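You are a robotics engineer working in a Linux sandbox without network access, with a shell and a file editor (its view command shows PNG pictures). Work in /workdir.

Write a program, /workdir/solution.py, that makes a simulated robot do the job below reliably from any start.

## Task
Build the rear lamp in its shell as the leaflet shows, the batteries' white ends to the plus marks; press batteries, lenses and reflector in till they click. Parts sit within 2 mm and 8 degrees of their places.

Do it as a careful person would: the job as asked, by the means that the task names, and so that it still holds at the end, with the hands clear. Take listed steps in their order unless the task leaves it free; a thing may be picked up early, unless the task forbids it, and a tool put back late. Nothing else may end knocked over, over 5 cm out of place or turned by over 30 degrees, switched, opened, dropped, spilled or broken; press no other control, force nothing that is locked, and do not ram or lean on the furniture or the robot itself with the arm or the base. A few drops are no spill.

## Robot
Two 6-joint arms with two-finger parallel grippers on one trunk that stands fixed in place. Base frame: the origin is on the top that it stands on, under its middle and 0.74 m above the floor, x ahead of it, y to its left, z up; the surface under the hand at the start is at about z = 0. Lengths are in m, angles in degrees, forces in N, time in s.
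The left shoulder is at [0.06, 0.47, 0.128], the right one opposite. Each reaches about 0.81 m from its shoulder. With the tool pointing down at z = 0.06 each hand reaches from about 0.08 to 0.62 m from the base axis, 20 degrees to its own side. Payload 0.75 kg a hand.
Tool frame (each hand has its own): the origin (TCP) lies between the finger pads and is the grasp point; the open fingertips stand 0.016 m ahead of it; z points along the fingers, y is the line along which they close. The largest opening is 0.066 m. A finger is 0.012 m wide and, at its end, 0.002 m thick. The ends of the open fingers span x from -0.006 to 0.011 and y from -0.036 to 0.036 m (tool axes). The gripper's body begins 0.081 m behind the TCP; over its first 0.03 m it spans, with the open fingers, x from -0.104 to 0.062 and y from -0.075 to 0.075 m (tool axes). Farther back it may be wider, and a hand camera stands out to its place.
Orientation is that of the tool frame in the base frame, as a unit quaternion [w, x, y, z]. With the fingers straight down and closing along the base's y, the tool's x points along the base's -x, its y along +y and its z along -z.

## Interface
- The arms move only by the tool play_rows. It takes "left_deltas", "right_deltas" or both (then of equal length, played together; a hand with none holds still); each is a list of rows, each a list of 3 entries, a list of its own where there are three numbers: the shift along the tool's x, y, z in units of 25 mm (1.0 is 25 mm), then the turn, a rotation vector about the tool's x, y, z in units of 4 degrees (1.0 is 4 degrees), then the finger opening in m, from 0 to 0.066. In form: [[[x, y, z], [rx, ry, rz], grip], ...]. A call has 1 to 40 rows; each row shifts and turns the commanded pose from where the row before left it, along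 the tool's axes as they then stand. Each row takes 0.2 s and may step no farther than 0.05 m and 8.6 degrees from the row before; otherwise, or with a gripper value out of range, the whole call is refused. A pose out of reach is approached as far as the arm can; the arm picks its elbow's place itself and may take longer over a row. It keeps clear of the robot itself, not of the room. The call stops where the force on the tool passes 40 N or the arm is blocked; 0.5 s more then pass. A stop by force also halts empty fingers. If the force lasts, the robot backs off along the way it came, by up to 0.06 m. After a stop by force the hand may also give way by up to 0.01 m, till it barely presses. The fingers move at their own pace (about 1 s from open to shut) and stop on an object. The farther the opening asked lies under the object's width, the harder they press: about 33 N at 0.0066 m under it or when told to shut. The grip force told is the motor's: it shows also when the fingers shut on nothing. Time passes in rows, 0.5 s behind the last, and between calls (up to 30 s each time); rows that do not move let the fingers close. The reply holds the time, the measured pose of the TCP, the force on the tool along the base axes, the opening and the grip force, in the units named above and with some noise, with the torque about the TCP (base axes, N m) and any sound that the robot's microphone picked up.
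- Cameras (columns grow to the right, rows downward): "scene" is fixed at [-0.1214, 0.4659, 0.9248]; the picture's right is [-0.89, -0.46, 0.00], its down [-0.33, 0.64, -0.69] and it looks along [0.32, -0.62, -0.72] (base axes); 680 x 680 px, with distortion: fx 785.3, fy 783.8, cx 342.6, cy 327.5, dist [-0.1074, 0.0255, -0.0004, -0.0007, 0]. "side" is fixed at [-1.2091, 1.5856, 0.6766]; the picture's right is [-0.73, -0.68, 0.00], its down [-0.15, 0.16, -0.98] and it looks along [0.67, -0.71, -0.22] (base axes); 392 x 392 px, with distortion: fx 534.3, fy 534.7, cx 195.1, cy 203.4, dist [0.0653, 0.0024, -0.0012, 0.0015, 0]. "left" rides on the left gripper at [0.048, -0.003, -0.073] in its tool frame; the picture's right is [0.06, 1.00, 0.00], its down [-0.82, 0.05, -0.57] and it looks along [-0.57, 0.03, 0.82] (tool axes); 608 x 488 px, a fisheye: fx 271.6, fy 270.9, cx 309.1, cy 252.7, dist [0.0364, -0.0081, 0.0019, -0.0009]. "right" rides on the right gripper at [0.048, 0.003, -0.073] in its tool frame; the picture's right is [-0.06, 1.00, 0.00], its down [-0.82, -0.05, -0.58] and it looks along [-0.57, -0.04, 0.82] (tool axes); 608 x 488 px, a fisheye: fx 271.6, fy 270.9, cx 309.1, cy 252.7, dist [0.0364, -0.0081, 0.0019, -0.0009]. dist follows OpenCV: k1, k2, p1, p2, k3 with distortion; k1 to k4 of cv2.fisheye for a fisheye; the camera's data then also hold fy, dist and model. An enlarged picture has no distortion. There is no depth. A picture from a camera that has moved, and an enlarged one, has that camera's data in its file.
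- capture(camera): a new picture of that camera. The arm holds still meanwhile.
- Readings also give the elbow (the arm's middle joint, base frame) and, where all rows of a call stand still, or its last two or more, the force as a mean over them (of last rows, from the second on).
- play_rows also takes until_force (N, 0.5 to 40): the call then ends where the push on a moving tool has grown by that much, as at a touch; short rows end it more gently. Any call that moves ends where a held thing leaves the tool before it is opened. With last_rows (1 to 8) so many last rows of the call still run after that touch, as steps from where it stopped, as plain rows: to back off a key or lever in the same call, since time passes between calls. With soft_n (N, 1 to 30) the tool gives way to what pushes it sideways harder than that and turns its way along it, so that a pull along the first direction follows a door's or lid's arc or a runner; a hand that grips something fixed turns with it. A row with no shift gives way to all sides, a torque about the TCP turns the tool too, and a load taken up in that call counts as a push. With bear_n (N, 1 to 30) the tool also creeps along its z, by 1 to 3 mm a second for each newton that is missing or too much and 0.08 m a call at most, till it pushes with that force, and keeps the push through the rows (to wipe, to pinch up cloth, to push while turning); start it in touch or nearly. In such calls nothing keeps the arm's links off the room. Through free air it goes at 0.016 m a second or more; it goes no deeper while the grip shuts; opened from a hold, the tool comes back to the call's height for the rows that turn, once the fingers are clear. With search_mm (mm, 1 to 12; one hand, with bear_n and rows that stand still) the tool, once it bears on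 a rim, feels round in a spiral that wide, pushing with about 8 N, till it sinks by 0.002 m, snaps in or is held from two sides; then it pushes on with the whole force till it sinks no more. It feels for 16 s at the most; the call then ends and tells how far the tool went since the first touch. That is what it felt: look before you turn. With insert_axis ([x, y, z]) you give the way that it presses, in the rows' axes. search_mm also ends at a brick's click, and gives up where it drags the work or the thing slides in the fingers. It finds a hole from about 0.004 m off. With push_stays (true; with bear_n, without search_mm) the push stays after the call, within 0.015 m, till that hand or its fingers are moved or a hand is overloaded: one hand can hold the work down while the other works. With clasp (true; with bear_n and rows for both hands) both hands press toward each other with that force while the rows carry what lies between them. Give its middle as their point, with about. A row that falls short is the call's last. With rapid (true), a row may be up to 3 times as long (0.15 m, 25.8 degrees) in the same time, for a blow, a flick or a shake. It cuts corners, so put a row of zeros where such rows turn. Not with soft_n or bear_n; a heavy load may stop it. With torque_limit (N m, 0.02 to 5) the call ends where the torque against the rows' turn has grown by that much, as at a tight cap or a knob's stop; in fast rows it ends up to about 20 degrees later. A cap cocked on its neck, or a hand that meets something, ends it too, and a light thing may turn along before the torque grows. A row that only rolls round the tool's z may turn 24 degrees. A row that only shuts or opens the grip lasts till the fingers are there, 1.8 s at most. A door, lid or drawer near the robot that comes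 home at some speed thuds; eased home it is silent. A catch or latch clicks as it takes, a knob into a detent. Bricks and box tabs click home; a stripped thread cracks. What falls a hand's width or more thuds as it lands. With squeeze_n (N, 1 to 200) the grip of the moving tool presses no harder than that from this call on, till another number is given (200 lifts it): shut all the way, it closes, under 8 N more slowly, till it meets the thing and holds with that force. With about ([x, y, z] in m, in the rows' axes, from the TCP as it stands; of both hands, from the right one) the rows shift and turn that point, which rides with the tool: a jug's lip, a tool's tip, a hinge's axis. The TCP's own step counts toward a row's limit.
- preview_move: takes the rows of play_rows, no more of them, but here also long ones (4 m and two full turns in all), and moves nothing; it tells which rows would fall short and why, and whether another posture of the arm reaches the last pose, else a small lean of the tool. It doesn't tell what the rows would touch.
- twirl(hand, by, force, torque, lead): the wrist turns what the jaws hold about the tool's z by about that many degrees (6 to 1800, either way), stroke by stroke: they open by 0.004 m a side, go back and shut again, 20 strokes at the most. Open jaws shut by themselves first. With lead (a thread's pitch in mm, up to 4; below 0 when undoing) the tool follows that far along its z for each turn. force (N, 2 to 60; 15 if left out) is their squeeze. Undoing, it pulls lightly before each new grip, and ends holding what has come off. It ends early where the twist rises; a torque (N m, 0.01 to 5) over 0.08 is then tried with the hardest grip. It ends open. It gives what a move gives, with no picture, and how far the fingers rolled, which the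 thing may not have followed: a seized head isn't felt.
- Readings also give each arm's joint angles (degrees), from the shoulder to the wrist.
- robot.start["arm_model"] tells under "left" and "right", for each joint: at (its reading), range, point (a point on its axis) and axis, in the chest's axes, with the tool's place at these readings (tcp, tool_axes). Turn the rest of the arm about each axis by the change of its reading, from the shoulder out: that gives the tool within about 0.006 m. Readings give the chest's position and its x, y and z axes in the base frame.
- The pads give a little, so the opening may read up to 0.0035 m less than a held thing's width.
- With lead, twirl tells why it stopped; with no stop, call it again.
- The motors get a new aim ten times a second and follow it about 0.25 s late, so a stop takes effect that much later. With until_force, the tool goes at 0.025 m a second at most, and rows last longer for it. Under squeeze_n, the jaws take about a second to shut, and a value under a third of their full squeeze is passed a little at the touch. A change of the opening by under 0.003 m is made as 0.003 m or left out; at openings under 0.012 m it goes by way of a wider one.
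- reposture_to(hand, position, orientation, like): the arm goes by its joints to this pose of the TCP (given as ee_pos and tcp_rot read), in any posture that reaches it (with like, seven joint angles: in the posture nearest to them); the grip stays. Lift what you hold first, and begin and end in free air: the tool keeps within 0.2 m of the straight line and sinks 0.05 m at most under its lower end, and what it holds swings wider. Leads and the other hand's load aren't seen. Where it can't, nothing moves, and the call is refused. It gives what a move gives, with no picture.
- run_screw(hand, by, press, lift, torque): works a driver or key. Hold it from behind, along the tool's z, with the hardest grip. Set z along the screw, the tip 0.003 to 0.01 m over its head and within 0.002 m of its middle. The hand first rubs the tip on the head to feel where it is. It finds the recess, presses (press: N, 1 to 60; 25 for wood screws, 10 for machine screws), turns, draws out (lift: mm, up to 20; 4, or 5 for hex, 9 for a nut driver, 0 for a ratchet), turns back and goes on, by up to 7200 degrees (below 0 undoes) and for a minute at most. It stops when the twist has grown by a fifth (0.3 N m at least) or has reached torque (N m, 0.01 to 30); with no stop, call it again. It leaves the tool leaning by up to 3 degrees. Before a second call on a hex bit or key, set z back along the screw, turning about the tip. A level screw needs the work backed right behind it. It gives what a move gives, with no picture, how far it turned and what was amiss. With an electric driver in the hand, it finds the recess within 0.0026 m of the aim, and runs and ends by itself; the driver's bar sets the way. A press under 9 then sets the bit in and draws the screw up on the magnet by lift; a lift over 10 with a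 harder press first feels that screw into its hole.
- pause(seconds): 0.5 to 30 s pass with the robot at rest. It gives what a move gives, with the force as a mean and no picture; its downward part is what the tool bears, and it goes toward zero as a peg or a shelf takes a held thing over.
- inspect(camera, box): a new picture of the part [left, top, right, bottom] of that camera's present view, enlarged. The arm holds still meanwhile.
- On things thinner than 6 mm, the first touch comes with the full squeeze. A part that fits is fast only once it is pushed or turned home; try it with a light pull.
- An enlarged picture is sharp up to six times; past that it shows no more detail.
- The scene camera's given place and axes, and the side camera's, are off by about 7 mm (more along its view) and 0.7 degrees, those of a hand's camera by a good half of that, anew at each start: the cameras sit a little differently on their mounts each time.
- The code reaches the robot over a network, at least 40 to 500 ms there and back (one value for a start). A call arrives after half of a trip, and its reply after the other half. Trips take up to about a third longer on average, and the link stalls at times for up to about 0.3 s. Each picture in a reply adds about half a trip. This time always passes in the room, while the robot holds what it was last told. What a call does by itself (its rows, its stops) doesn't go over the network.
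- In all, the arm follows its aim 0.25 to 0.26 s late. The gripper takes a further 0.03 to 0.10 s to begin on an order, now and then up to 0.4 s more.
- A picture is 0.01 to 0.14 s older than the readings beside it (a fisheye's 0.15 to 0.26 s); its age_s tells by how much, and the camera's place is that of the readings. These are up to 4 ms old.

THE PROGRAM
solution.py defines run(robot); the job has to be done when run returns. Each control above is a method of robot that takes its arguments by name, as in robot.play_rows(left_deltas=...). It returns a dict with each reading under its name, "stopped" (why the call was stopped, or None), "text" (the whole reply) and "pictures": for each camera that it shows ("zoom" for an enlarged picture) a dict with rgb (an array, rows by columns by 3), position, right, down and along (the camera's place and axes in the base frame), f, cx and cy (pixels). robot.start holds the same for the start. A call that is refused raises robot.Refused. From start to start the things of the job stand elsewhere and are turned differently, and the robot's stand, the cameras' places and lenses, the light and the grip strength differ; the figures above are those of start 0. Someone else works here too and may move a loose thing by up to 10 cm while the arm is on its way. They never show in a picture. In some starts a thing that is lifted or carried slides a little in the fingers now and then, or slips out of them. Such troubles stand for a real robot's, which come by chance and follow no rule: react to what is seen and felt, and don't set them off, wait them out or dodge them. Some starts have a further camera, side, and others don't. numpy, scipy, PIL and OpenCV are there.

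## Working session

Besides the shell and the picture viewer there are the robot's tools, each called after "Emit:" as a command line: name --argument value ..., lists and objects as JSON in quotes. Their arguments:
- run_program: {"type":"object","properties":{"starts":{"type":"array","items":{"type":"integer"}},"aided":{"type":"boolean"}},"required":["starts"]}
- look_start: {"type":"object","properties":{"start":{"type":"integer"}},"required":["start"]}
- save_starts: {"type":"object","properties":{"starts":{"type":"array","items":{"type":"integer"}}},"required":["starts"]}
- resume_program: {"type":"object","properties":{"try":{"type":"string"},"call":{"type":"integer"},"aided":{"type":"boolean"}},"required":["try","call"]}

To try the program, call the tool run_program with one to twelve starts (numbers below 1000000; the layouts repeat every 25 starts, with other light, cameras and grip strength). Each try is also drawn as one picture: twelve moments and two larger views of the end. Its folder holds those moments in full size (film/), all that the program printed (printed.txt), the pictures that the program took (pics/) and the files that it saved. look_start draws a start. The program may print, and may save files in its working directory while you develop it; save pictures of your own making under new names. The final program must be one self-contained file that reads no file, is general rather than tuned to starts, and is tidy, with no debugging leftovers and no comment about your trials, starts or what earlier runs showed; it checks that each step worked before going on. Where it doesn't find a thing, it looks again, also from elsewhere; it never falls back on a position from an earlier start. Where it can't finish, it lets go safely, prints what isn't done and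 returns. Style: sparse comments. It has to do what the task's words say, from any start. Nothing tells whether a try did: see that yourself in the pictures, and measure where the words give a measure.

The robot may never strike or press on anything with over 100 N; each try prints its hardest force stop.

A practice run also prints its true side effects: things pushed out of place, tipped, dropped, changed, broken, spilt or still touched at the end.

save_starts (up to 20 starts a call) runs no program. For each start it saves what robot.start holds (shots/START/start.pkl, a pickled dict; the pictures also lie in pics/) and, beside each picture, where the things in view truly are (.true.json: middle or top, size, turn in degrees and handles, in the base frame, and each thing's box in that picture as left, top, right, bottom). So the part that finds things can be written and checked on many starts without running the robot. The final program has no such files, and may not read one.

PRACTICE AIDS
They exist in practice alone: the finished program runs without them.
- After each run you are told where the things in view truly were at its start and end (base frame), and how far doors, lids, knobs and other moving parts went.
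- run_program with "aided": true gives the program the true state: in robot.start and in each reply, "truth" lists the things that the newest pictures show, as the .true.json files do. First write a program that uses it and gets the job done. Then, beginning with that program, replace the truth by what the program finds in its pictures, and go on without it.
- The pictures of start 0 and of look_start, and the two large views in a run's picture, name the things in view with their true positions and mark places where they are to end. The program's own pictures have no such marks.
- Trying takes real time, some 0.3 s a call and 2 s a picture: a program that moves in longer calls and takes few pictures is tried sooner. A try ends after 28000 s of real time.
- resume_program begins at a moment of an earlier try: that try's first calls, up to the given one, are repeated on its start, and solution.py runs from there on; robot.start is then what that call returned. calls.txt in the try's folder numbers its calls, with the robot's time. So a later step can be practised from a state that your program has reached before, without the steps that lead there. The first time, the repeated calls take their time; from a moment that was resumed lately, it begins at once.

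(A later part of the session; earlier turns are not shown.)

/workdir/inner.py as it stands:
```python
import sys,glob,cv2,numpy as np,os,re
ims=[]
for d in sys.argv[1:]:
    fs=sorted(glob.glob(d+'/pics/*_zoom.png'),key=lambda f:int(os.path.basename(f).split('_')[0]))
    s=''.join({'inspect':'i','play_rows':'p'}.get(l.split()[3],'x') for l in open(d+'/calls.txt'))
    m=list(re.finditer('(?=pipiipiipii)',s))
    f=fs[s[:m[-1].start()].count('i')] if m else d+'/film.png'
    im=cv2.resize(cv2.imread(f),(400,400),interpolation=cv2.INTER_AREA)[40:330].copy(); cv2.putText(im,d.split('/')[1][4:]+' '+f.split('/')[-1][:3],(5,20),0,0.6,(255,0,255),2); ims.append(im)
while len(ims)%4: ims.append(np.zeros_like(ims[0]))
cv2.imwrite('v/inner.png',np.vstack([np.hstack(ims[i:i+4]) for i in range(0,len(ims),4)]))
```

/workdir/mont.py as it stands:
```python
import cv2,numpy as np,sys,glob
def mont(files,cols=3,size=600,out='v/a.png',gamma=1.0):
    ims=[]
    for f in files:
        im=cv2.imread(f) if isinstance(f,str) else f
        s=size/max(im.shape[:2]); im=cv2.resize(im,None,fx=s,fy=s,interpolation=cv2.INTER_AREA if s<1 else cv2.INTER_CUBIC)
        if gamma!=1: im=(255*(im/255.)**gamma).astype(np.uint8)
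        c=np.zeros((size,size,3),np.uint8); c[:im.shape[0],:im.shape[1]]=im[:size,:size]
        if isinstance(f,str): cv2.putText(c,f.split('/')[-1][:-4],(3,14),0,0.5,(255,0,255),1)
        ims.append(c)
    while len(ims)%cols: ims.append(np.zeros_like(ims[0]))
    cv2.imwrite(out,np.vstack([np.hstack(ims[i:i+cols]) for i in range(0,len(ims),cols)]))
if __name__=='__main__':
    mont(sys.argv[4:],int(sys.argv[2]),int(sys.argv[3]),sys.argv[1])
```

Emit:
run_program --starts '[174,205,194,208,186,192,193,198,202,204,191,197]'

```text
start 174: the program ran to its end; ended at 1110 s after 567 calls; force stops 0; side effects: none; picture: runs/067_start174/film.png
truly, at the start (base frame, m): circuit board middle [0.207, -0.04, 0.016], turned -79.0 degrees; mirror cup middle [0.316, -0.423, 0.005], turned -172.0 degrees; mirror cup middle [0.407, -0.322, 0.009], turned 80.0 degrees; lamp button middle [0.274, -0.171, 0.01], turned -75.0 degrees; battery middle [0.341, -0.349, 0.009], turned -117.0 degrees; side lens middle [0.143, -0.106, 0.003], turned 126.0 degrees; battery middle [0.292, -0.362, 0.009], turned -98.0 degrees; side lens middle [0.125, -0.217, 0.003], turned -126.0 degrees; lamp lens middle [0.233, -0.271, 0.015], turned 146.0 degrees; reflector middle [0.424, -0.219, 0.015], turned 127.0 degrees; new jockey wheel middle [0.238, 0.355, 0.015], turned -90.0 degrees; cage plate middle [0.44, 0.222, 0.014], turned -90.0 degrees; new jockey wheel middle [0.238, 0.27, 0.015], turned -90.0 degrees; leaflet middle [0.629, 0.25, 0.133], turned -90.0 degrees; folded orange t-shirt middle [0.122, -0.713, 0.052], turned -180.0 degrees; lamp shell middle [0.33, -0.21, 0.012], turned -90.0 degrees
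truly, at the end (base frame, m): circuit board middle [0.344, -0.21, 0.018], turned -90.0 degrees; mirror cup middle [0.344, -0.232, 0.019], turned 128.0 degrees; mirror cup middle [0.344, -0.188, 0.019], turned -161.0 degrees; lamp button middle [0.344, -0.21, 0.027], turned 74.0 degrees; battery middle [0.317, -0.185, 0.016], turned -90.0 degrees; side lens middle [0.33, -0.271, 0.018], turned -90.0 degrees; battery middle [0.317, -0.234, 0.016], turned -90.0 degrees; side lens middle [0.33, -0.148, 0.018], turned 90.0 degrees; lamp lens middle [0.344, -0.209, 0.018], turned -90.0 degrees; reflector middle [0.316, -0.209, 0.018], turned 90.0 degrees; lamp shell middle [0.33, -0.209, 0.012], turned -90.0 degrees; new jockey wheel middle [0.238, 0.355, 0.015], turned -90.0 degrees; leaflet middle [0.61, -0.288, 0.133], turned -85.0 degrees; scrap tray middle [0.295, 0.082, 0.011], turned -90.0 degrees; worn jockey wheel middle [0.47, 0.053, 0.003], turned -90.0 degrees; cage plate middle [0.44, 0.222, 0.014], turned -90.0 degrees
The rear lamp is built.

start 205: the program ran to its end; ended at 1012 s after 566 calls; force stops 0; side effects: none; picture: runs/067_start205/film.png
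truly, at the start (base frame, m): circuit board middle [0.229, -0.167, 0.01], turned -24.0 degrees; mirror cup middle [0.135, -0.376, 0.005], turned 42.0 degrees; mirror cup middle [0.354, -0.359, 0.009], turned 85.0 degrees; lamp button middle [0.425, -0.157, 0.01], turned 107.0 degrees; battery middle [0.239, -0.281, 0.009], turned -68.0 degrees; side lens middle [0.094, -0.117, 0.003], turned 32.0 degrees; battery middle [0.279, -0.346, 0.009], turned -88.0 degrees; side lens middle [0.4, -0.33, 0.007], turned 157.0 degrees; lamp lens middle [0.373, -0.044, 0.015], turned -53.0 degrees; reflector middle [0.394, -0.442, 0.014], turned 56.0 degrees; new jockey wheel middle [0.238, 0.355, 0.015], turned -90.0 degrees; cage plate middle [0.44, 0.222, 0.014], turned -90.0 degrees; new jockey wheel middle [0.238, 0.27, 0.015], turned -90.0 degrees; leaflet middle [0.629, 0.25, 0.133], turned -90.0 degrees; lamp shell middle [0.33, -0.21, 0.012], turned -90.0 degrees; folded orange t-shirt middle [0.122, -0.713, 0.052], turned -180.0 degrees
truly, at the end (base frame, m): circuit board middle [0.344, -0.21, 0.018], turned -90.0 degrees; lamp button middle [0.344, -0.21, 0.027], turned -89.0 degrees; battery middle [0.316, -0.185, 0.016], turned -90.0 degrees; side lens middle [0.33, -0.148, 0.018], turned 90.0 degrees; battery middle [0.317, -0.234, 0.016], turned -90.0 degrees; side lens middle [0.33, -0.271, 0.018], turned -90.0 degrees; lamp lens middle [0.344, -0.21, 0.018], turned 90.0 degrees; reflector middle [0.317, -0.21, 0.018], turned -90.0 degrees; lamp shell middle [0.33, -0.21, 0.012], turned -90.0 degrees; leaflet middle [0.61, -0.262, 0.133], turned -91.0 degrees; scrap tray middle [0.295, 0.082, 0.011], turned -90.0 degrees; new jockey wheel middle [0.238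, 0.355, 0.015], turned -90.0 degrees; worn jockey wheel middle [0.47, 0.053, 0.003], turned -90.0 degrees; cage plate middle [0.44, 0.222, 0.014], turned -90.0 degrees; new jockey wheel middle [0.238, 0.27, 0.015], turned -90.0 degrees; leaflet middle [0.629, 0.25, 0.133], turned -90.0 degrees
The rear lamp is built.

start 194: the program ran to its end; ended at 1167 s after 641 calls; force stops 0; side effects: none; picture: runs/067_start194/film.png
truly, at the start (base frame, m): circuit board middle [0.277, -0.034, 0.015], turned -30.0 degrees; mirror cup middle [0.122, -0.072, 0.005], turned 94.0 degrees; mirror cup middle [0.297, -0.321, 0.009], turned -87.0 degrees; lamp button middle [0.409, -0.377, 0.01], turned -91.0 degrees; battery middle [0.218, -0.335, 0.014], turned -90.0 degrees; side lens middle [0.082, -0.232, 0.003], turned -77.0 degrees; battery middle [0.317, -0.37, 0.009], turned -105.0 degrees; side lens middle [0.406, -0.116, 0.007], turned 135.0 degrees; lamp lens middle [0.112, -0.164, 0.011], turned -167.0 degrees; reflector middle [0.114, -0.32, 0.011], turned 133.0 degrees; new jockey wheel middle [0.238, 0.355, 0.015], turned -90.0 degrees; leaflet middle [0.595, -0.307, 0.133], turned -94.0 degrees; cage plate middle [0.44, 0.222, 0.014], turned -90.0 degrees; new jockey wheel middle [0.238, 0.27, 0.015], turned -90.0 degrees; leaflet middle [0.629, 0.25, 0.133], turned -90.0 degrees; lamp shell middle [0.33, -0.21, 0.012], turned -90.0 degrees
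truly, at the end (base frame, m): circuit board middle [0.344, -0.209, 0.018], turned -90.0 degrees; mirror cup middle [0.345, -0.231, 0.019], turned -68.0 degrees; mirror cup middle [0.344, -0.187, 0.019], turned -71.0 degrees; lamp button middle [0.344, -0.209, 0.027], turned 180.0 degrees; battery middle [0.317, -0.185, 0.016], turned -90.0 degrees; side lens middle [0.33, -0.148, 0.018], turned 90.0 degrees; battery middle [0.317, -0.234, 0.017], turned -90.0 degrees; side lens middle [0.33, -0.271, 0.018], turned -90.0 degrees; lamp lens middle [0.344, -0.21, 0.018], turned -90.0 degrees; reflector middle [0.317, -0.21, 0.018], turned 90.0 degrees; lamp shell middle [0.33, -0.21, 0.012], turned -90.0 degrees; leaflet middle [0.595, -0.307, 0.133], turned -94.0 degrees; new jockey wheel middle [0.238, 0.355, 0.015], turned -90.0 degrees; scrap tray middle [0.295, 0.082, 0.011], turned -90.0 degrees; worn jockey wheel middle [0.47, 0.053, 0.003], turned -90.0 degrees; cage plate middle [0.44, 0.222, 0.014], turned -90.0 degrees
The rear lamp is built.

start 208: the program ran to its end; ended at 1149 s after 609 calls; force stops 0; side effects: none; picture: runs/067_start208/film.png
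truly, at the start (base frame, m): circuit board middle [0.106, -0.172, 0.006], turned 168.0 degrees; mirror cup middle [0.229, -0.358, 0.009], turned 55.0 degrees; mirror cup middle [0.396, 0.071, 0.005], turned -45.0 degrees; lamp button middle [0.255, -0.097, 0.01], turned 28.0 degrees; battery middle [0.237, -0.292, 0.009], turned -89.0 degrees; side lens middle [0.251, -0.216, 0.007], turned 19.0 degrees; battery middle [0.278, -0.367, 0.009], turned -90.0 degrees; side lens middle [0.131, -0.05, 0.003], turned -120.0 degrees; lamp lens middle [0.425, -0.38, 0.015], turned 81.0 degrees; reflector middle [0.108, -0.312, 0.011], turned 114.0 degrees; new jockey wheel middle [0.238, 0.355, 0.015], turned -90.0 degrees; cage plate middle [0.44, 0.222, 0.014], turned -90.0 degrees; new jockey wheel middle [0.238, 0.27, 0.015], turned -90.0 degrees; leaflet middle [0.629, 0.25, 0.133], turned -90.0 degrees; thumb nut middle [0.277, 0.188, 0.013], turned -90.0 degrees; lamp shell middle [0.33, -0.21, 0.012], turned -90.0 degrees
truly, at the end (base frame, m): circuit board middle [0.345, -0.209, 0.018], turned -90.0 degrees; mirror cup middle [0.345, -0.231, 0.019], turned -15.0 degrees; lamp button middle [0.345, -0.209, 0.027], turned 164.0 degrees; battery middle [0.317, -0.234, 0.017], turned -90.0 degrees; side lens middle [0.331, -0.271, 0.018], turned -90.0 degrees; side lens middle [0.331, -0.148, 0.018], turned 90.0 degrees; lamp lens middle [0.344, -0.209, 0.018], turned 90.0 degrees; reflector middle [0.317, -0.209, 0.018], turned -90.0 degrees; lamp shell middle [0.331, -0.209, 0.012], turned -90.0 degrees; new jockey wheel middle [0.238, 0.355, 0.015], turned -90.0 degrees; leaflet middle [0.613, -0.219, 0.133], turned -87.0 degrees; cage plate middle [0.44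, 0.222, 0.014], turned -90.0 degrees; new jockey wheel middle [0.238, 0.27, 0.015], turned -90.0 degrees; scrap tray middle [0.295, 0.082, 0.011], turned -90.0 degrees; worn jockey wheel middle [0.47, 0.053, 0.003], turned -90.0 degrees; leaflet middle [0.629, 0.25, 0.133], turned -90.0 degrees
The rear lamp is built.

start 186: the program ran to its end; ended at 1044 s after 555 calls; force stops 0; side effects: none; picture: runs/067_start186/film.png
truly, at the start (base frame, m): circuit board middle [0.101, -0.308, 0.006], turned 118.0 degrees; mirror cup middle [0.409, -0.039, 0.009], turned -9.0 degrees; mirror cup middle [0.314, -0.103, 0.009], turned 57.0 degrees; lamp button middle [0.243, -0.235, 0.01], turned 99.0 degrees; battery middle [0.314, -0.333, 0.009], turned -89.0 degrees; side lens middle [0.397, -0.276, 0.007], turned 21.0 degrees; battery middle [0.281, -0.367, 0.009], turned -100.0 degrees; side lens middle [0.37, -0.07, 0.007], turned 14.0 degrees; lamp lens middle [0.118, -0.086, 0.011], turned 152.0 degrees; reflector middle [0.334, -0.448, 0.014], turned -88.0 degrees; new jockey wheel middle [0.238, 0.355, 0.015], turned -90.0 degrees; cage plate middle [0.44, 0.222, 0.014], turned -90.0 degrees; new jockey wheel middle [0.238, 0.27, 0.015], turned -90.0 degrees; leaflet middle [0.629, 0.25, 0.133], turned -90.0 degrees; folded orange t-shirt middle [0.122, -0.713, 0.052], turned -180.0 degrees; lamp shell middle [0.33, -0.21, 0.012], turned -90.0 degrees
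truly, at the end (base frame, m): circuit board middle [0.344, -0.209, 0.018], turned -90.0 degrees; mirror cup middle [0.344, -0.231, 0.019], turned -149.0 degrees; mirror cup middle [0.345, -0.187, 0.019], turned -150.0 degrees; lamp button middle [0.345, -0.209, 0.027], turned 145.0 degrees; battery middle [0.317, -0.185, 0.016], turned -90.0 degrees; side lens middle [0.331, -0.271, 0.018], turned -90.0 degrees; side lens middle [0.331, -0.148, 0.018], turned 90.0 degrees; lamp lens middle [0.344, -0.209, 0.018], turned -90.0 degrees; reflector middle [0.317, -0.209, 0.018], turned 90.0 degrees; lamp shell middle [0.331, -0.209, 0.012], turned -90.0 degrees; leaflet middle [0.595, -0.203, 0.133], turned -91.0 degrees; scrap tray middle [0.295, 0.082, 0.011], turned -90.0 degrees; new jockey wheel middle [0.238, 0.355, 0.015], turned -90.0 degrees; worn jockey wheel middle [0.47, 0.053, 0.003], turned -90.0 degrees; cage plate middle [0.44, 0.222, 0.014], turned -90.0 degrees; new jockey wheel middle [0.238, 0.27, 0.015], turned -90.0 degrees
The rear lamp is built.

start 192: the program ran to its end; ended at 950 s after 554 calls; force stops 0; side effects: none; picture: runs/067_start192/film.png
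truly, at the start (base frame, m): circuit board middle [0.181, -0.144, 0.006], turned -90.0 degrees; mirror cup middle [0.339, -0.079, 0.009], turned 162.0 degrees; mirror cup middle [0.506, -0.063, 0.005], turned -89.0 degrees; lamp button middle [0.289, -0.442, 0.006], turned -38.0 degrees; battery middle [0.236, -0.237, 0.009], turned -105.0 degrees; side lens middle [0.185, -0.352, 0.006], turned 180.0 degrees; battery middle [0.364, -0.359, 0.009], turned -91.0 degrees; side lens middle [0.416, -0.18, 0.007], turned 138.0 degrees; lamp lens middle [0.407, -0.325, 0.015], turned 100.0 degrees; reflector middle [0.097, -0.205, 0.011], turned 126.0 degrees; new jockey wheel middle [0.238, 0.355, 0.015], turned -90.0 degrees; lamp shell middle [0.33, -0.21, 0.012], turned -90.0 degrees; cage plate middle [0.44, 0.222, 0.014], turned -90.0 degrees; new jockey wheel middle [0.238, 0.27, 0.015], turned -90.0 degrees; leaflet middle [0.629, 0.25, 0.133], turned -90.0 degrees; thumb nut middle [0.277, 0.188, 0.013], turned -90.0 degrees
truly, at the end (base frame, m): circuit board middle [0.344, -0.21, 0.018], turned -90.0 degrees; mirror cup middle [0.345, -0.188, 0.019], turned -47.0 degrees; mirror cup middle [0.344, -0.232, 0.019], turned 16.0 degrees; lamp button middle [0.345, -0.21, 0.027], turned -98.0 degrees; battery middle [0.317, -0.185, 0.016], turned -90.0 degrees; side lens middle [0.33, -0.148, 0.018], turned 90.0 degrees; battery middle [0.317, -0.234, 0.016], turned -90.0 degrees; side lens middle [0.33, -0.271, 0.018], turned -90.0 degrees; lamp lens middle [0.344, -0.21, 0.018], turned 90.0 degrees; reflector middle [0.317, -0.21, 0.018], turned -90.0 degrees; lamp shell middle [0.33, -0.21, 0.012], turned -90.0 degrees; new jockey wheel middle [0.238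, 0.355, 0.015], turned -90.0 degrees; leaflet middle [0.632, -0.204, 0.133], turned -91.0 degrees; scrap tray middle [0.295, 0.082, 0.011], turned -90.0 degrees; cage plate middle [0.44, 0.222, 0.014], turned -90.0 degrees; new jockey wheel middle [0.238, 0.27, 0.015], turned -90.0 degrees
The rear lamp is built.

start 193: the program ran to its end; ended at 1115 s after 618 calls; force stops 0; side effects: none; picture: runs/067_start193/film.png
truly, at the start (base frame, m): circuit board middle [0.139, -0.1, 0.006], turned 89.0 degrees; mirror cup middle [0.258, -0.171, 0.009], turned -149.0 degrees; mirror cup middle [0.317, -0.051, 0.009], turned 143.0 degrees; lamp button middle [0.402, -0.449, 0.006], turned 168.0 degrees; battery middle [0.235, -0.373, 0.009], turned -91.0 degrees; side lens middle [0.102, -0.296, 0.003], turned 164.0 degrees; battery middle [0.337, -0.347, 0.009], turned -104.0 degrees; side lens middle [0.259, -0.292, 0.007], turned 77.0 degrees; lamp lens middle [0.436, -0.044, 0.015], turned 77.0 degrees; reflector middle [0.458, -0.338, 0.015], turned -81.0 degrees; leaflet middle [0.599, -0.299, 0.133], turned -91.0 degrees; new jockey wheel middle [0.238, 0.355, 0.015], turned -90.0 degrees; cage plate middle [0.44, 0.222, 0.014], turned -90.0 degrees; new jockey wheel middle [0.238, 0.27, 0.015], turned -90.0 degrees; leaflet middle [0.629, 0.25, 0.133], turned -90.0 degrees; lamp shell middle [0.33, -0.21, 0.012], turned -90.0 degrees
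truly, at the end (base frame, m): circuit board middle [0.344, -0.21, 0.018], turned -90.0 degrees; mirror cup middle [0.344, -0.232, 0.019], turned -165.0 degrees; mirror cup middle [0.344, -0.188, 0.019], turned -24.0 degrees; lamp button middle [0.344, -0.21, 0.027], turned 169.0 degrees; battery middle [0.317, -0.186, 0.017], turned -90.0 degrees; side lens middle [0.33, -0.149, 0.018], turned 90.0 degrees; battery middle [0.317, -0.235, 0.016], turned -90.0 degrees; side lens middle [0.331, -0.272, 0.018], turned -90.0 degrees; lamp lens middle [0.344, -0.21, 0.018], turned -90.0 degrees; reflector middle [0.317, -0.21, 0.018], turned -90.0 degrees; lamp shell middle [0.33, -0.21, 0.012], turned -90.0 degrees; leaflet middle [0.599, -0.299, 0.133], turned -91.0 degrees; scrap tray middle [0.295, 0.082, 0.011], turned -90.0 degrees; new jockey wheel middle [0.238, 0.355, 0.015], turned -90.0 degrees; worn jockey wheel middle [0.47, 0.053, 0.003], turned -90.0 degrees; cage plate middle [0.44, 0.222, 0.014], turned -90.0 degrees
The rear lamp is built.

start 198: the program ran to its end; ended at 1210 s after 735 calls; force stops 0; side effects: none; picture: runs/067_start198/film.png
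truly, at the start (base frame, m): circuit board middle [0.184, -0.086, 0.01], turned -9.0 degrees; mirror cup middle [0.355, 0.006, 0.005], turned 34.0 degrees; mirror cup middle [0.093, -0.072, 0.005], turned -43.0 degrees; lamp button middle [0.305, -0.313, 0.01], turned 103.0 degrees; battery middle [0.245, -0.268, 0.009], turned -87.0 degrees; side lens middle [0.422, -0.119, 0.007], turned -80.0 degrees; battery middle [0.262, -0.355, 0.014], turned -90.0 degrees; side lens middle [0.43, -0.041, 0.007], turned 122.0 degrees; lamp lens middle [0.421, -0.255, 0.015], turned 85.0 degrees; reflector middle [0.339, -0.421, 0.015], turned 103.0 degrees; scrap tray middle [0.295, 0.082, 0.011], turned -90.0 degrees; thumb nut middle [0.277, 0.188, 0.013], turned -90.0 degrees; worn jockey wheel middle [0.47, 0.053, 0.003], turned -90.0 degrees; thumb nut middle [0.222, 0.188, 0.013], turned -90.0 degrees; lamp shell middle [0.33, -0.21, 0.012], turned -90.0 degrees; worn jockey wheel middle [0.47, 0.115, 0.003], turned -90.0 degrees
truly, at the end (base frame, m): circuit board middle [0.344, -0.209, 0.018], turned -90.0 degrees; mirror cup middle [0.344, -0.232, 0.019], turned 18.0 degrees; mirror cup middle [0.344, -0.188, 0.019], turned 139.0 degrees; lamp button middle [0.344, -0.21, 0.027], turned 73.0 degrees; battery middle [0.317, -0.185, 0.016], turned -90.0 degrees; side lens middle [0.33, -0.271, 0.018], turned -90.0 degrees; battery middle [0.317, -0.234, 0.016], turned -90.0 degrees; side lens middle [0.33, -0.148, 0.018], turned 91.0 degrees; lamp lens middle [0.344, -0.21, 0.018], turned -90.0 degrees; reflector middle [0.317, -0.21, 0.018], turned -90.0 degrees; lamp shell middle [0.33, -0.21, 0.012], turned -90.0 degrees; new jockey wheel middle [0.238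, 0.355, 0.015], turned -90.0 degrees; new jockey wheel middle [0.238, 0.27, 0.015], turned -90.0 degrees; leaflet middle [0.604, -0.239, 0.133], turned -86.0 degrees; thumb nut middle [0.277, 0.188, 0.013], turned -90.0 degrees; scrap tray middle [0.295, 0.082, 0.011], turned -90.0 degrees
The rear lamp is built.

start 202: the program ran to its end; ended at 987 s after 595 calls; force stops 0; side effects: none; picture: runs/067_start202/film.png
truly, at the start (base frame, m): circuit board middle [0.082, -0.211, 0.006], turned 137.0 degrees; mirror cup middle [0.443, -0.344, 0.009], turned -110.0 degrees; mirror cup middle [0.282, -0.39, 0.009], turned 85.0 degrees; lamp button middle [0.26, -0.137, 0.01], turned -77.0 degrees; battery middle [0.218, -0.355, 0.014], turned -90.0 degrees; side lens middle [0.254, -0.024, 0.007], turned -104.0 degrees; battery middle [0.373, -0.367, 0.009], turned -92.0 degrees; side lens middle [0.418, -0.227, 0.007], turned 38.0 degrees; lamp lens middle [0.128, -0.045, 0.011], turned 144.0 degrees; reflector middle [0.413, -0.091, 0.015], turned 117.0 degrees; new jockey wheel middle [0.238, 0.355, 0.015], turned -90.0 degrees; cage plate middle [0.44, 0.222, 0.014], turned -90.0 degrees; new jockey wheel middle [0.238, 0.27, 0.015], turned -90.0 degrees; leaflet middle [0.629, 0.25, 0.133], turned -90.0 degrees; lamp shell middle [0.33, -0.21, 0.012], turned -90.0 degrees; thumb nut middle [0.277, 0.188, 0.013], turned -90.0 degrees
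truly, at the end (base frame, m): circuit board middle [0.344, -0.21, 0.018], turned -90.0 degrees; mirror cup middle [0.344, -0.188, 0.019], turned 12.0 degrees; mirror cup middle [0.344, -0.232, 0.019], turned 158.0 degrees; lamp button middle [0.344, -0.21, 0.027], turned -2.0 degrees; battery middle [0.317, -0.185, 0.017], turned -90.0 degrees; side lens middle [0.33, -0.148, 0.018], turned 90.0 degrees; battery middle [0.317, -0.234, 0.016], turned -90.0 degrees; side lens middle [0.33, -0.271, 0.018], turned -90.0 degrees; lamp lens middle [0.344, -0.21, 0.018], turned -90.0 degrees; reflector middle [0.317, -0.21, 0.018], turned -90.0 degrees; lamp shell middle [0.33, -0.21, 0.012], turned -90.0 degrees; new jockey wheel middle [0.238, 0.355, 0.015], turned -90.0 degrees; leaflet middle [0.603, -0.259, 0.133], turned -97.0 degrees; cage plate middle [0.44, 0.222, 0.014], turned -90.0 degrees; new jockey wheel middle [0.238, 0.27, 0.015], turned -90.0 degrees; scrap tray middle [0.295, 0.082, 0.011], turned -90.0 degrees
The rear lamp is built.

start 204: the program ran to its end; ended at 891 s after 505 calls; force stops 0; side effects: none; picture: runs/067_start204/film.png
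truly, at the start (base frame, m): circuit board middle [0.232, -0.092, 0.018], turned 78.0 degrees; mirror cup middle [0.128, -0.049, 0.005], turned -144.0 degrees; mirror cup middle [0.136, -0.097, 0.005], turned 41.0 degrees; lamp button middle [0.414, -0.373, 0.01], turned -170.0 degrees; battery middle [0.22, -0.287, 0.009], turned -99.0 degrees; side lens middle [0.428, -0.178, 0.007], turned -60.0 degrees; battery middle [0.262, -0.355, 0.014], turned -90.0 degrees; side lens middle [0.419, -0.319, 0.007], turned 28.0 degrees; lamp lens middle [0.393, -0.033, 0.015], turned 40.0 degrees; reflector middle [0.345, -0.376, 0.015], turned 58.0 degrees; lamp shell middle [0.33, -0.21, 0.012], turned -90.0 degrees; new jockey wheel middle [0.238, 0.355, 0.015], turned -90.0 degrees; cage plate middle [0.44, 0.222, 0.014], turned -90.0 degrees; new jockey wheel middle [0.238, 0.27, 0.015], turned -90.0 degrees; leaflet middle [0.629, 0.25, 0.133], turned -90.0 degrees; thumb nut middle [0.277, 0.188, 0.013], turned -90.0 degrees
truly, at the end (base frame, m): circuit board middle [0.344, -0.209, 0.018], turned -90.0 degrees; mirror cup middle [0.344, -0.231, 0.019], turned 65.0 degrees; mirror cup middle [0.344, -0.187, 0.019], turned 88.0 degrees; lamp button middle [0.344, -0.209, 0.027], turned -171.0 degrees; battery middle [0.317, -0.234, 0.016], turned -90.0 degrees; side lens middle [0.331, -0.148, 0.018], turned 90.0 degrees; battery middle [0.317, -0.185, 0.016], turned -90.0 degrees; side lens middle [0.331, -0.271, 0.018], turned -90.0 degrees; lamp lens middle [0.344, -0.209, 0.018], turned 90.0 degrees; reflector middle [0.317, -0.209, 0.018], turned 90.0 degrees; lamp shell middle [0.331, -0.209, 0.012], turned -90.0 degrees; leaflet middle [0.607, -0.235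, 0.133], turned -86.0 degrees; scrap tray middle [0.295, 0.082, 0.011], turned -90.0 degrees; new jockey wheel middle [0.238, 0.355, 0.015], turned -90.0 degrees; worn jockey wheel middle [0.47, 0.053, 0.003], turned -90.0 degrees; cage plate middle [0.44, 0.222, 0.014], turned -90.0 degrees
The rear lamp is built.

start 191: the program ran to its end; ended at 1127 s after 598 calls; force stops 0; side effects: none; picture: runs/067_start191/film.png
truly, at the start (base frame, m): circuit board middle [0.069, -0.196, 0.006], turned -139.0 degrees; mirror cup middle [0.431, -0.029, 0.009], turned 103.0 degrees; mirror cup middle [0.258, -0.224, 0.009], turned 92.0 degrees; lamp button middle [0.322, -0.109, 0.01], turned -97.0 degrees; battery middle [0.297, -0.353, 0.009], turned -102.0 degrees; side lens middle [0.387, -0.097, 0.007], turned -44.0 degrees; battery middle [0.262, -0.355, 0.014], turned -90.0 degrees; side lens middle [0.358, -0.334, 0.007], turned 47.0 degrees; lamp lens middle [0.133, -0.047, 0.011], turned 3.0 degrees; reflector middle [0.388, -0.423, 0.014], turned -126.0 degrees; new jockey wheel middle [0.238, 0.355, 0.015], turned -90.0 degrees; lamp shell middle [0.33, -0.21, 0.012], turned -90.0 degrees; cage plate middle [0.44, 0.222, 0.014], turned -90.0 degrees; new jockey wheel middle [0.238, 0.27, 0.015], turned -90.0 degrees; leaflet middle [0.629, 0.25, 0.133], turned -90.0 degrees; thumb nut middle [0.277, 0.188, 0.013], turned -90.0 degrees
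truly, at the end (base frame, m): circuit board middle [0.344, -0.209, 0.018], turned -90.0 degrees; mirror cup middle [0.344, -0.187, 0.019], turned -31.0 degrees; mirror cup middle [0.345, -0.231, 0.019], turned 76.0 degrees; lamp button middle [0.344, -0.209, 0.027], turned 142.0 degrees; battery middle [0.317, -0.234, 0.016], turned -90.0 degrees; side lens middle [0.33, -0.148, 0.018], turned 90.0 degrees; battery middle [0.317, -0.185, 0.016], turned -90.0 degrees; side lens middle [0.33, -0.271, 0.018], turned -90.0 degrees; lamp lens middle [0.344, -0.21, 0.018], turned 90.0 degrees; reflector middle [0.317, -0.21, 0.018], turned 90.0 degrees; lamp shell middle [0.33, -0.21, 0.012], turned -90.0 degrees; leaflet middle [0.628, -0.237, 0.133], turned -91.0 degrees; new jockey wheel middle [0.238, 0.355, 0.015], turned -90.0 degrees; scrap tray middle [0.295, 0.082, 0.011], turned -90.0 degrees; worn jockey wheel middle [0.47, 0.053, 0.003], turned -90.0 degrees; cage plate middle [0.44, 0.222, 0.014], turned -90.0 degrees
Trying again: the circuit board has gone.
The rear lamp is built.

start 197: the program ran to its end; ended at 995 s after 554 calls; force stops 0; side effects: none; picture: runs/067_start197/film.png
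truly, at the start (base frame, m): circuit board middle [0.322, -0.08, 0.016], turned -56.0 degrees; mirror cup middle [0.223, -0.194, 0.009], turned 73.0 degrees; mirror cup middle [0.402, 0.042, 0.005], turned -32.0 degrees; lamp button middle [0.423, 0.01, 0.006], turned 92.0 degrees; battery middle [0.236, -0.291, 0.009], turned -82.0 degrees; side lens middle [0.406, -0.242, 0.007], turned 14.0 degrees; battery middle [0.38, -0.349, 0.009], turned -86.0 degrees; side lens middle [0.436, -0.184, 0.007], turned -115.0 degrees; lamp lens middle [0.413, -0.084, 0.015], turned 80.0 degrees; reflector middle [0.113, -0.29, 0.011], turned 142.0 degrees; new jockey wheel middle [0.238, 0.355, 0.015], turned -90.0 degrees; leaflet middle [0.598, -0.242, 0.133], turned -93.0 degrees; lamp shell middle [0.33, -0.21, 0.012], turned -90.0 degrees; cage plate middle [0.44, 0.222, 0.014], turned -90.0 degrees; new jockey wheel middle [0.238, 0.27, 0.015], turned -90.0 degrees; leaflet middle [0.629, 0.25, 0.133], turned -90.0 degrees
truly, at the end (base frame, m): circuit board middle [0.344, -0.209, 0.018], turned -90.0 degrees; mirror cup middle [0.344, -0.231, 0.019], turned -1.0 degrees; lamp button middle [0.344, -0.209, 0.027], turned 137.0 degrees; battery middle [0.317, -0.234, 0.016], turned -90.0 degrees; side lens middle [0.33, -0.271, 0.018], turned -90.0 degrees; side lens middle [0.33, -0.148, 0.018], turned 90.0 degrees; lamp lens middle [0.344, -0.21, 0.018], turned 90.0 degrees; reflector middle [0.317, -0.21, 0.018], turned -90.0 degrees; lamp shell middle [0.33, -0.21, 0.012], turned -90.0 degrees; leaflet middle [0.598, -0.242, 0.133], turned -93.0 degrees; scrap tray middle [0.295, 0.082, 0.011], turned -90.0 degrees; new jockey wheel middle [0.238, 0.355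, 0.015], turned -90.0 degrees; worn jockey wheel middle [0.47, 0.053, 0.003], turned -90.0 degrees; cage plate middle [0.44, 0.222, 0.014], turned -90.0 degrees; new jockey wheel middle [0.238, 0.27, 0.015], turned -90.0 degrees; leaflet middle [0.629, 0.25, 0.133], turned -90.0 degrees
The rear lamp is built.
```

```bash
cd /workdir; cp old/final3.py solution.py; for d in runs/067_start*; do echo $(basename $d) previews $(grep -c preview $d/log.txt) snaps $(grep -c "REPLY.*snap" $d/log.txt) short $(grep -c "fell short" $d/log.txt) tight $(grep -c " tight" $d/log.txt) minshell $(grep "  shell " $d/log.txt | awk '{print $3}' | sort -n | head -3 | tr '\n' ' '); done; python3 lg.py 067_start198 | sed 's/\( pv!\)\{3,\}/ pv!+/g' | cut -c1-1400; python3 inner.py runs/067_start*
```

```text
067_start174 previews 12 snaps 6 short 0 tight 0 minshell 0.52 0.52 0.56
067_start186 previews 12 snaps 6 short 0 tight 1 minshell 0.59 0.63 0.63
067_start191 previews 13 snaps 6 short 0 tight 0 minshell 0.54 0.54 0.55
067_start192 previews 12 snaps 6 short 0 tight 0 minshell 0.56 0.57 0.63
067_start193 previews 21 snaps 6 short 0 tight 0 minshell 0.53 0.54 0.57
067_start194 previews 26 snaps 6 short 0 tight 1 minshell 0.56 0.60 0.63
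067_start197 previews 12 snaps 6 short 0 tight 0 minshell 0.56 0.59 0.61
067_start198 previews 15 snaps 6 short 0 tight 1 minshell 0.59 0.60 0.61
067_start202 previews 12 snaps 6 short 0 tight 0 minshell 0.51 0.51 0.51
067_start204 previews 11 snaps 6 short 0 tight 0 minshell 0.48 0.50 0.57
067_start205 previews 13 snaps 6 short 0 tight 0 minshell 0.54 0.54 0.56
067_start208 previews 16 snaps 6 short 0 tight 0 minshell 0.60 0.60 0.63
== 067_start198
........ ? pv |  19 circuit board c0.27 t3. o.77 w10.8.. e0.6. ? pv |  28 mirror cup c0.08 t4. o.79 w13.8.. e0.2.. ? pv |  39 mirror cup c0.03 t0. o.82 w14.2.. e0.1.. ? pv |  50 button c0.01 t0. o.79 w10.2.... e0.1.. x ? pv |  65 battery c0.63 t12 o.63 w9.10.. e1.0 snap ? pv |  81 battery c0.26 t2. o.75 w9.10.. e0.7 snap.... ? pv |  96 lamp lens c0.04 t0. o.66 w23.0.. e1.6... !!106 lamp lens did not seat!! pv | 106 lamp lens c0.03 t0. restage 0.01 0.01. o.59 w23.1 TIGHT 0.69 [ 0.36 -0.15  0.2  -0.0.... ? pv | 119 lamp lens c0.03 t3. o.67 w23.0.. e0.9 snap ? pv | 127 reflector c1.28 t7. o.54 w23.1.. e2.2. snap. ? pv | 137 side lens c9.47 t38 pv restage 0.00 5.17 o.78 w38.2 ? ? pv | 142 side lens c5.21 t44 o.74 w38.2.. e0.6. snap. ? ? | 155 side lens cinf t89 pv restage 0.25 4.88 o.68 w38.2 ? ? pv | 160 side lens c4.90 t44 o.70 w38.2.. e0.4. snap. END 1207.10.
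   shell [0.59 0.64 0.75] fitted [0.56 0.67 0.71] held [0.56 0.6  0.7 ] fingers ['0.94'] low 292
```

View /workdir/v/inner.png

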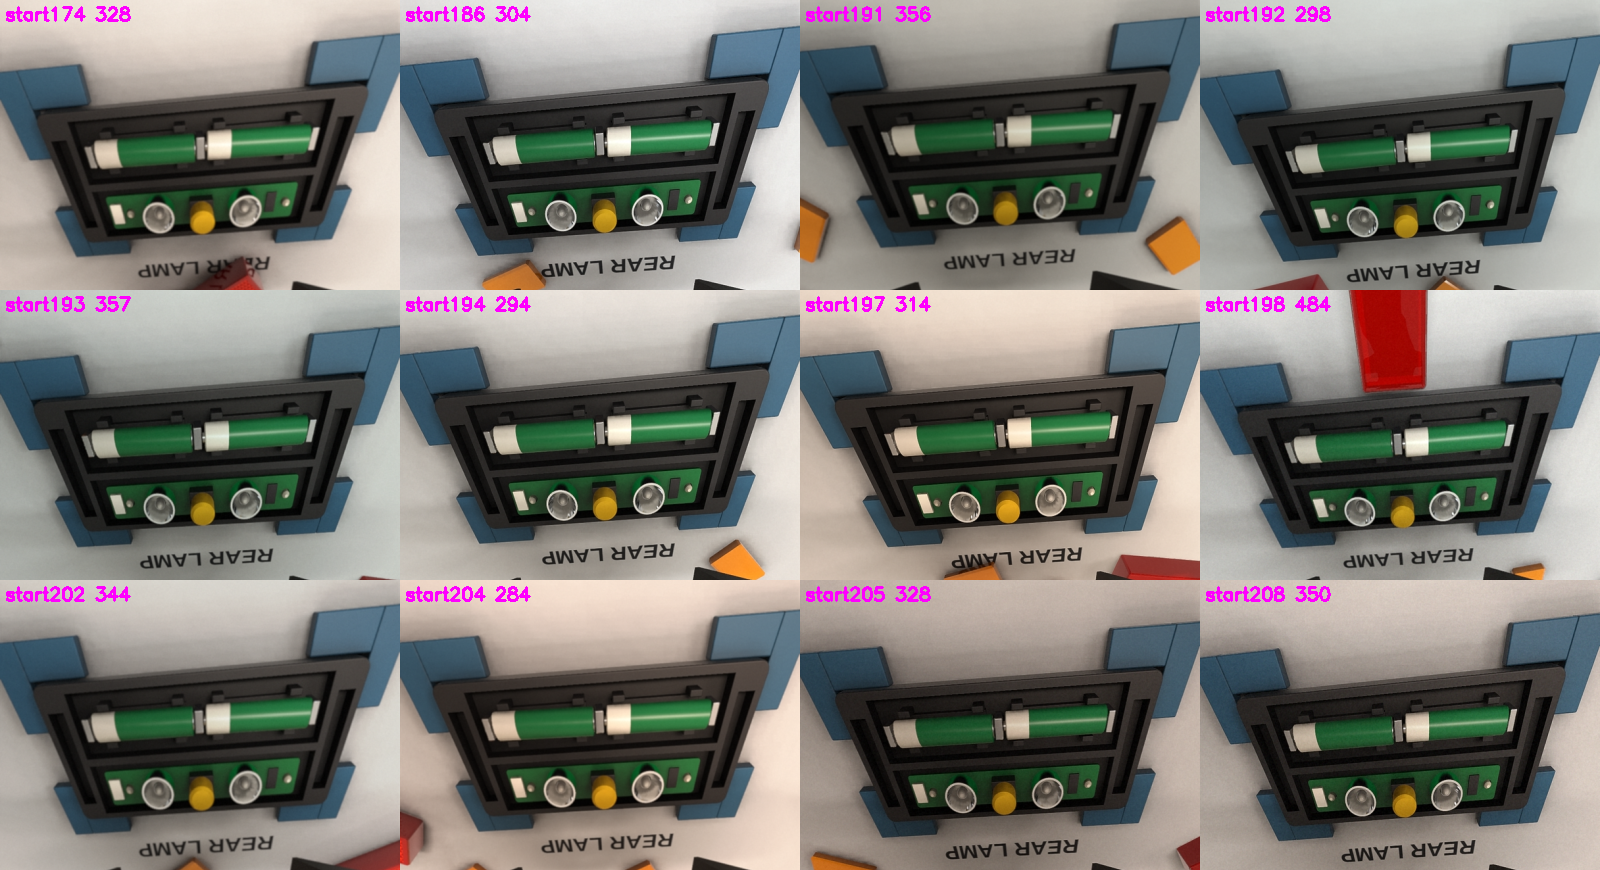

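```bash
cd /workdir; awk '$1>=100 && $1<=106' runs/067_start198/log.txt | grep -v "held\|preview" | cut -c1-130 | tail -52 | awk '!/ low [1-9][0-9]\./'; R=runs/067_start198; python3 mont.py v/a.png 3 480 $R/o101.jpg $R/o103.jpg $R/o105.jpg
```

```text
102     low 7.24 [-0.05 -1.35 -0.1   0.15 -0.17] [-0.5 -1.3  6.5]
102     low 4.92 [-0.17 -0.85 -0.37  0.   -0.16] [-1.9 -1.9  6.1]
102     low 3.50 [ 0.18 -0.28 -0.24 -0.16 -0.2 ] [-0.6  0.3 13.2]
102     low 3.40 [ 0.28 -0.22 -0.11 -0.1  -0.17] [-3.6 -2.2 11.8]
102     low 3.42 [ 0.25 -0.13  0.03  0.02 -0.18] [-3.4 -3.  12.2]
102     low 3.42 [ 0.28 -0.03  0.04  0.   -0.05] [-2.5 -2.6 11.8]
103   engaged [0.65 0.42 1.55] [ 0.28 -0.1   3.47]
103     low 3.42 [0. 0. 0. 0. 0.] [-2.5 -2.6 11.8]
103     bear 12 [-0.12  0.14  3.13  0.11  0.04 -0.01] [ 1.1  0.5 19. ]
103     bear 16 [-0.2   0.25  3.01  0.14  0.02  0.  ] [ 3.2  3.2 26.2]
103     bear 20 [-0.42  0.13  2.75  0.08  0.09  0.01] [-1.3 -2.2 27.8]
103     bear 24 [-0.41  0.23  2.64  0.07  0.1   0.01] [ 1.7  1.1 33.3]
103     bear 28 [-0.52  0.11  2.54  0.03  0.12  0.03] [ 1.6  2.7 39.8]
104   shell 0.65 [ 0.49  0.19  0.31 -0.09  0.05 -0.09]
104   fitted 0.57 [ 1.33 -0.64  2.48 -1.92 -0.69  0.88] lamp lens
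104   fitted 0.69 [ 0.   -1.43  4.63 -3.88 -0.03 -0.08] lamp lens
104     low 9.95 [-1.58 -1.69 -0.49  0.13 -0.16] [-4.9 -4.7 -0.7]
104     low 8.34 [-0.74  0.25  0.15 -0.03 -0.14] [0.7 1.6 3.3]
104     low 6.36 [-0.16 -0.17  0.06  0.05  0.28] [-1.9  0.   1.7]
104     low 4.34 [ 0.59  0.41  0.1  -0.    0.27] [-0.9 -0.5  2. ]
104     low 2.35 [-0.12  0.52 -0.1   0.11 -0.24] [-0.3 -1.1  2.8]
104     low -0.44 [ 0.44 -0.27 -0.13 -0.24  0.04] [1.8 1.5 1.6]
104     low -2.20 [-0.14  0.28  0.17 -0.16  0.15] [ 0.5 -0.1  4.2]
104     low -2.43 [ 0.    0.39  0.19 -0.2   0.16] [-1.1 -0.9  9. ]
104     low -2.52 [ 0.09  0.48  0.19 -0.21  0.16] [-3.  -2.4 11.9]
104     bear 12 [-0.11  0.55 -2.91  0.12 -0.23  0.06] [ 0.9  1.6 17.6]
104     bear 16 [-0.35  0.4  -3.09  0.06 -0.18  0.08] [ 3.8  2.8 21.7]
104     bear 20 [-0.42  0.31 -3.32  0.05 -0.18  0.18] [ 2.8  3.3 28.8]
104     bear 24 [-0.73  0.11 -3.43 -0.15 -0.21  0.29] [ 0.6  1.  31.5]
104     bear 28 [-0.93 -0.14 -3.55 -0.26 -0.24  0.4 ] [ 1.7  2.8 37.3]
105   shell 0.65 [ 0.09 -0.37  0.24  0.03 -0.03 -0.14]
105   fitted 0.56 [ 1.36 -0.55  2.42 -1.89 -0.65  0.89] lamp lens
105   fitted 0.68 [ 0.04 -1.36  4.61 -3.86  0.   -0.05] lamp lens
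105     low 9.91 [-1.85 -2.19 -0.57  0.18 -0.05] [-4.5 -4.8 -1.4]
105     low 6.95 [-0.71 -1.19 -0.26  0.25 -0.03] [-0.9 -1.4  2.9]
105     low 5.79 [ 0.36  0.45  0.18 -0.04  0.27] [1.3 1.6 4.1]
105     low 3.49 [ 0.57  0.07  0.07 -0.06  0.23] [1.1 0.1 3.8]
105     low 2.16 [ 0.59 -0.22 -0.03 -0.08 -0.32] [ 0.2 -0.3  2.8]
105     low 0.45 [-0.15  0.62 -0.   -0.12 -0.19] [0.5 0.4 3.2]
105     low -1.97 [-0.71  0.28  0.01 -0.13 -0.08] [0.3 1.4 2.8]
105     low -2.33 [-0.3   0.86  0.31 -0.07  0.32] [-3.4 -2.1  8.1]
105     low -2.60 [-0.33  0.77  0.23  0.03  0.3 ] [-7.5 -4.4 13.2]
105     bear 12 [-0.55  0.93 -2.89  0.17  0.03  0.5 ] [-0.8  0.2 21. ]
105     bear 16 [-0.85  0.67 -3.    0.08  0.05  0.75] [-1.7  0.2 22.1]
105     bear 20 [-0.87  0.37 -3.19  0.01  0.12  0.95] [-1.  -0.3 27.7]
105     bear 24 [-0.97  0.26 -3.51 -0.16  0.04  0.95] [ 0.8  1.2 36. ]
106   shell 0.65 [ 0.73 -0.3   0.11  0.01  0.09  0.05]
106   fitted 0.70 [-0.19  0.28  1.69 -0.18  0.18 -0.17] lamp lens
106   fitted 0.70 [-0.25  0.28  1.74 -0.15  0.29 -0.16] lamp lens
106 TROUBLE lamp lens did not seat
106 lamp lens [ 334.89 -204.27   19.95] cost 0.03 tilt 0.36
106   restage 0.01 0.01
```

View /workdir/v/a.png

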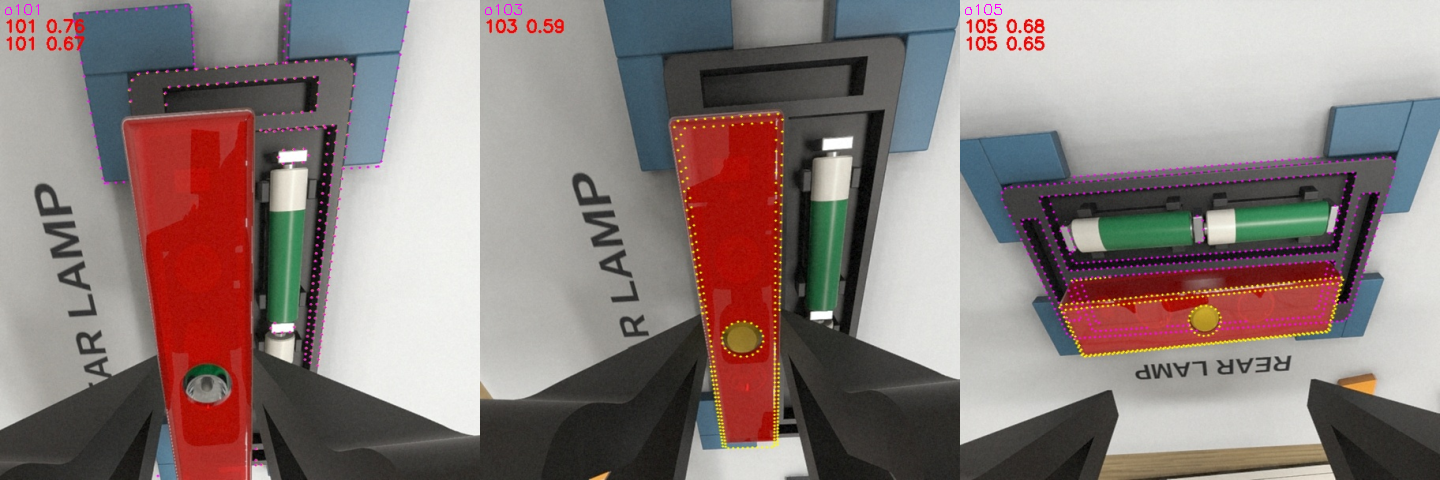

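```bash
cd /workdir; ./final.sh; cp solution.py old/final4.py; mkdir -p old/src_1205 && cp src/*.py old/src_1205/; grep -n "open(\|np.load\|pickle\|truth\|imwrite\|time\.sleep" solution.py | cut -c1-120; grep -c "#" solution.py
```

```text
once: ['run', '__post_init__']
lines 1849 longest 130 over130 0
798:    def open(self, opening):
1545:        arm.open(0)
1584:        arm.open(self.grasp.width + kind.gap)
1649:                arm.open(arm.width + 4)
34
```

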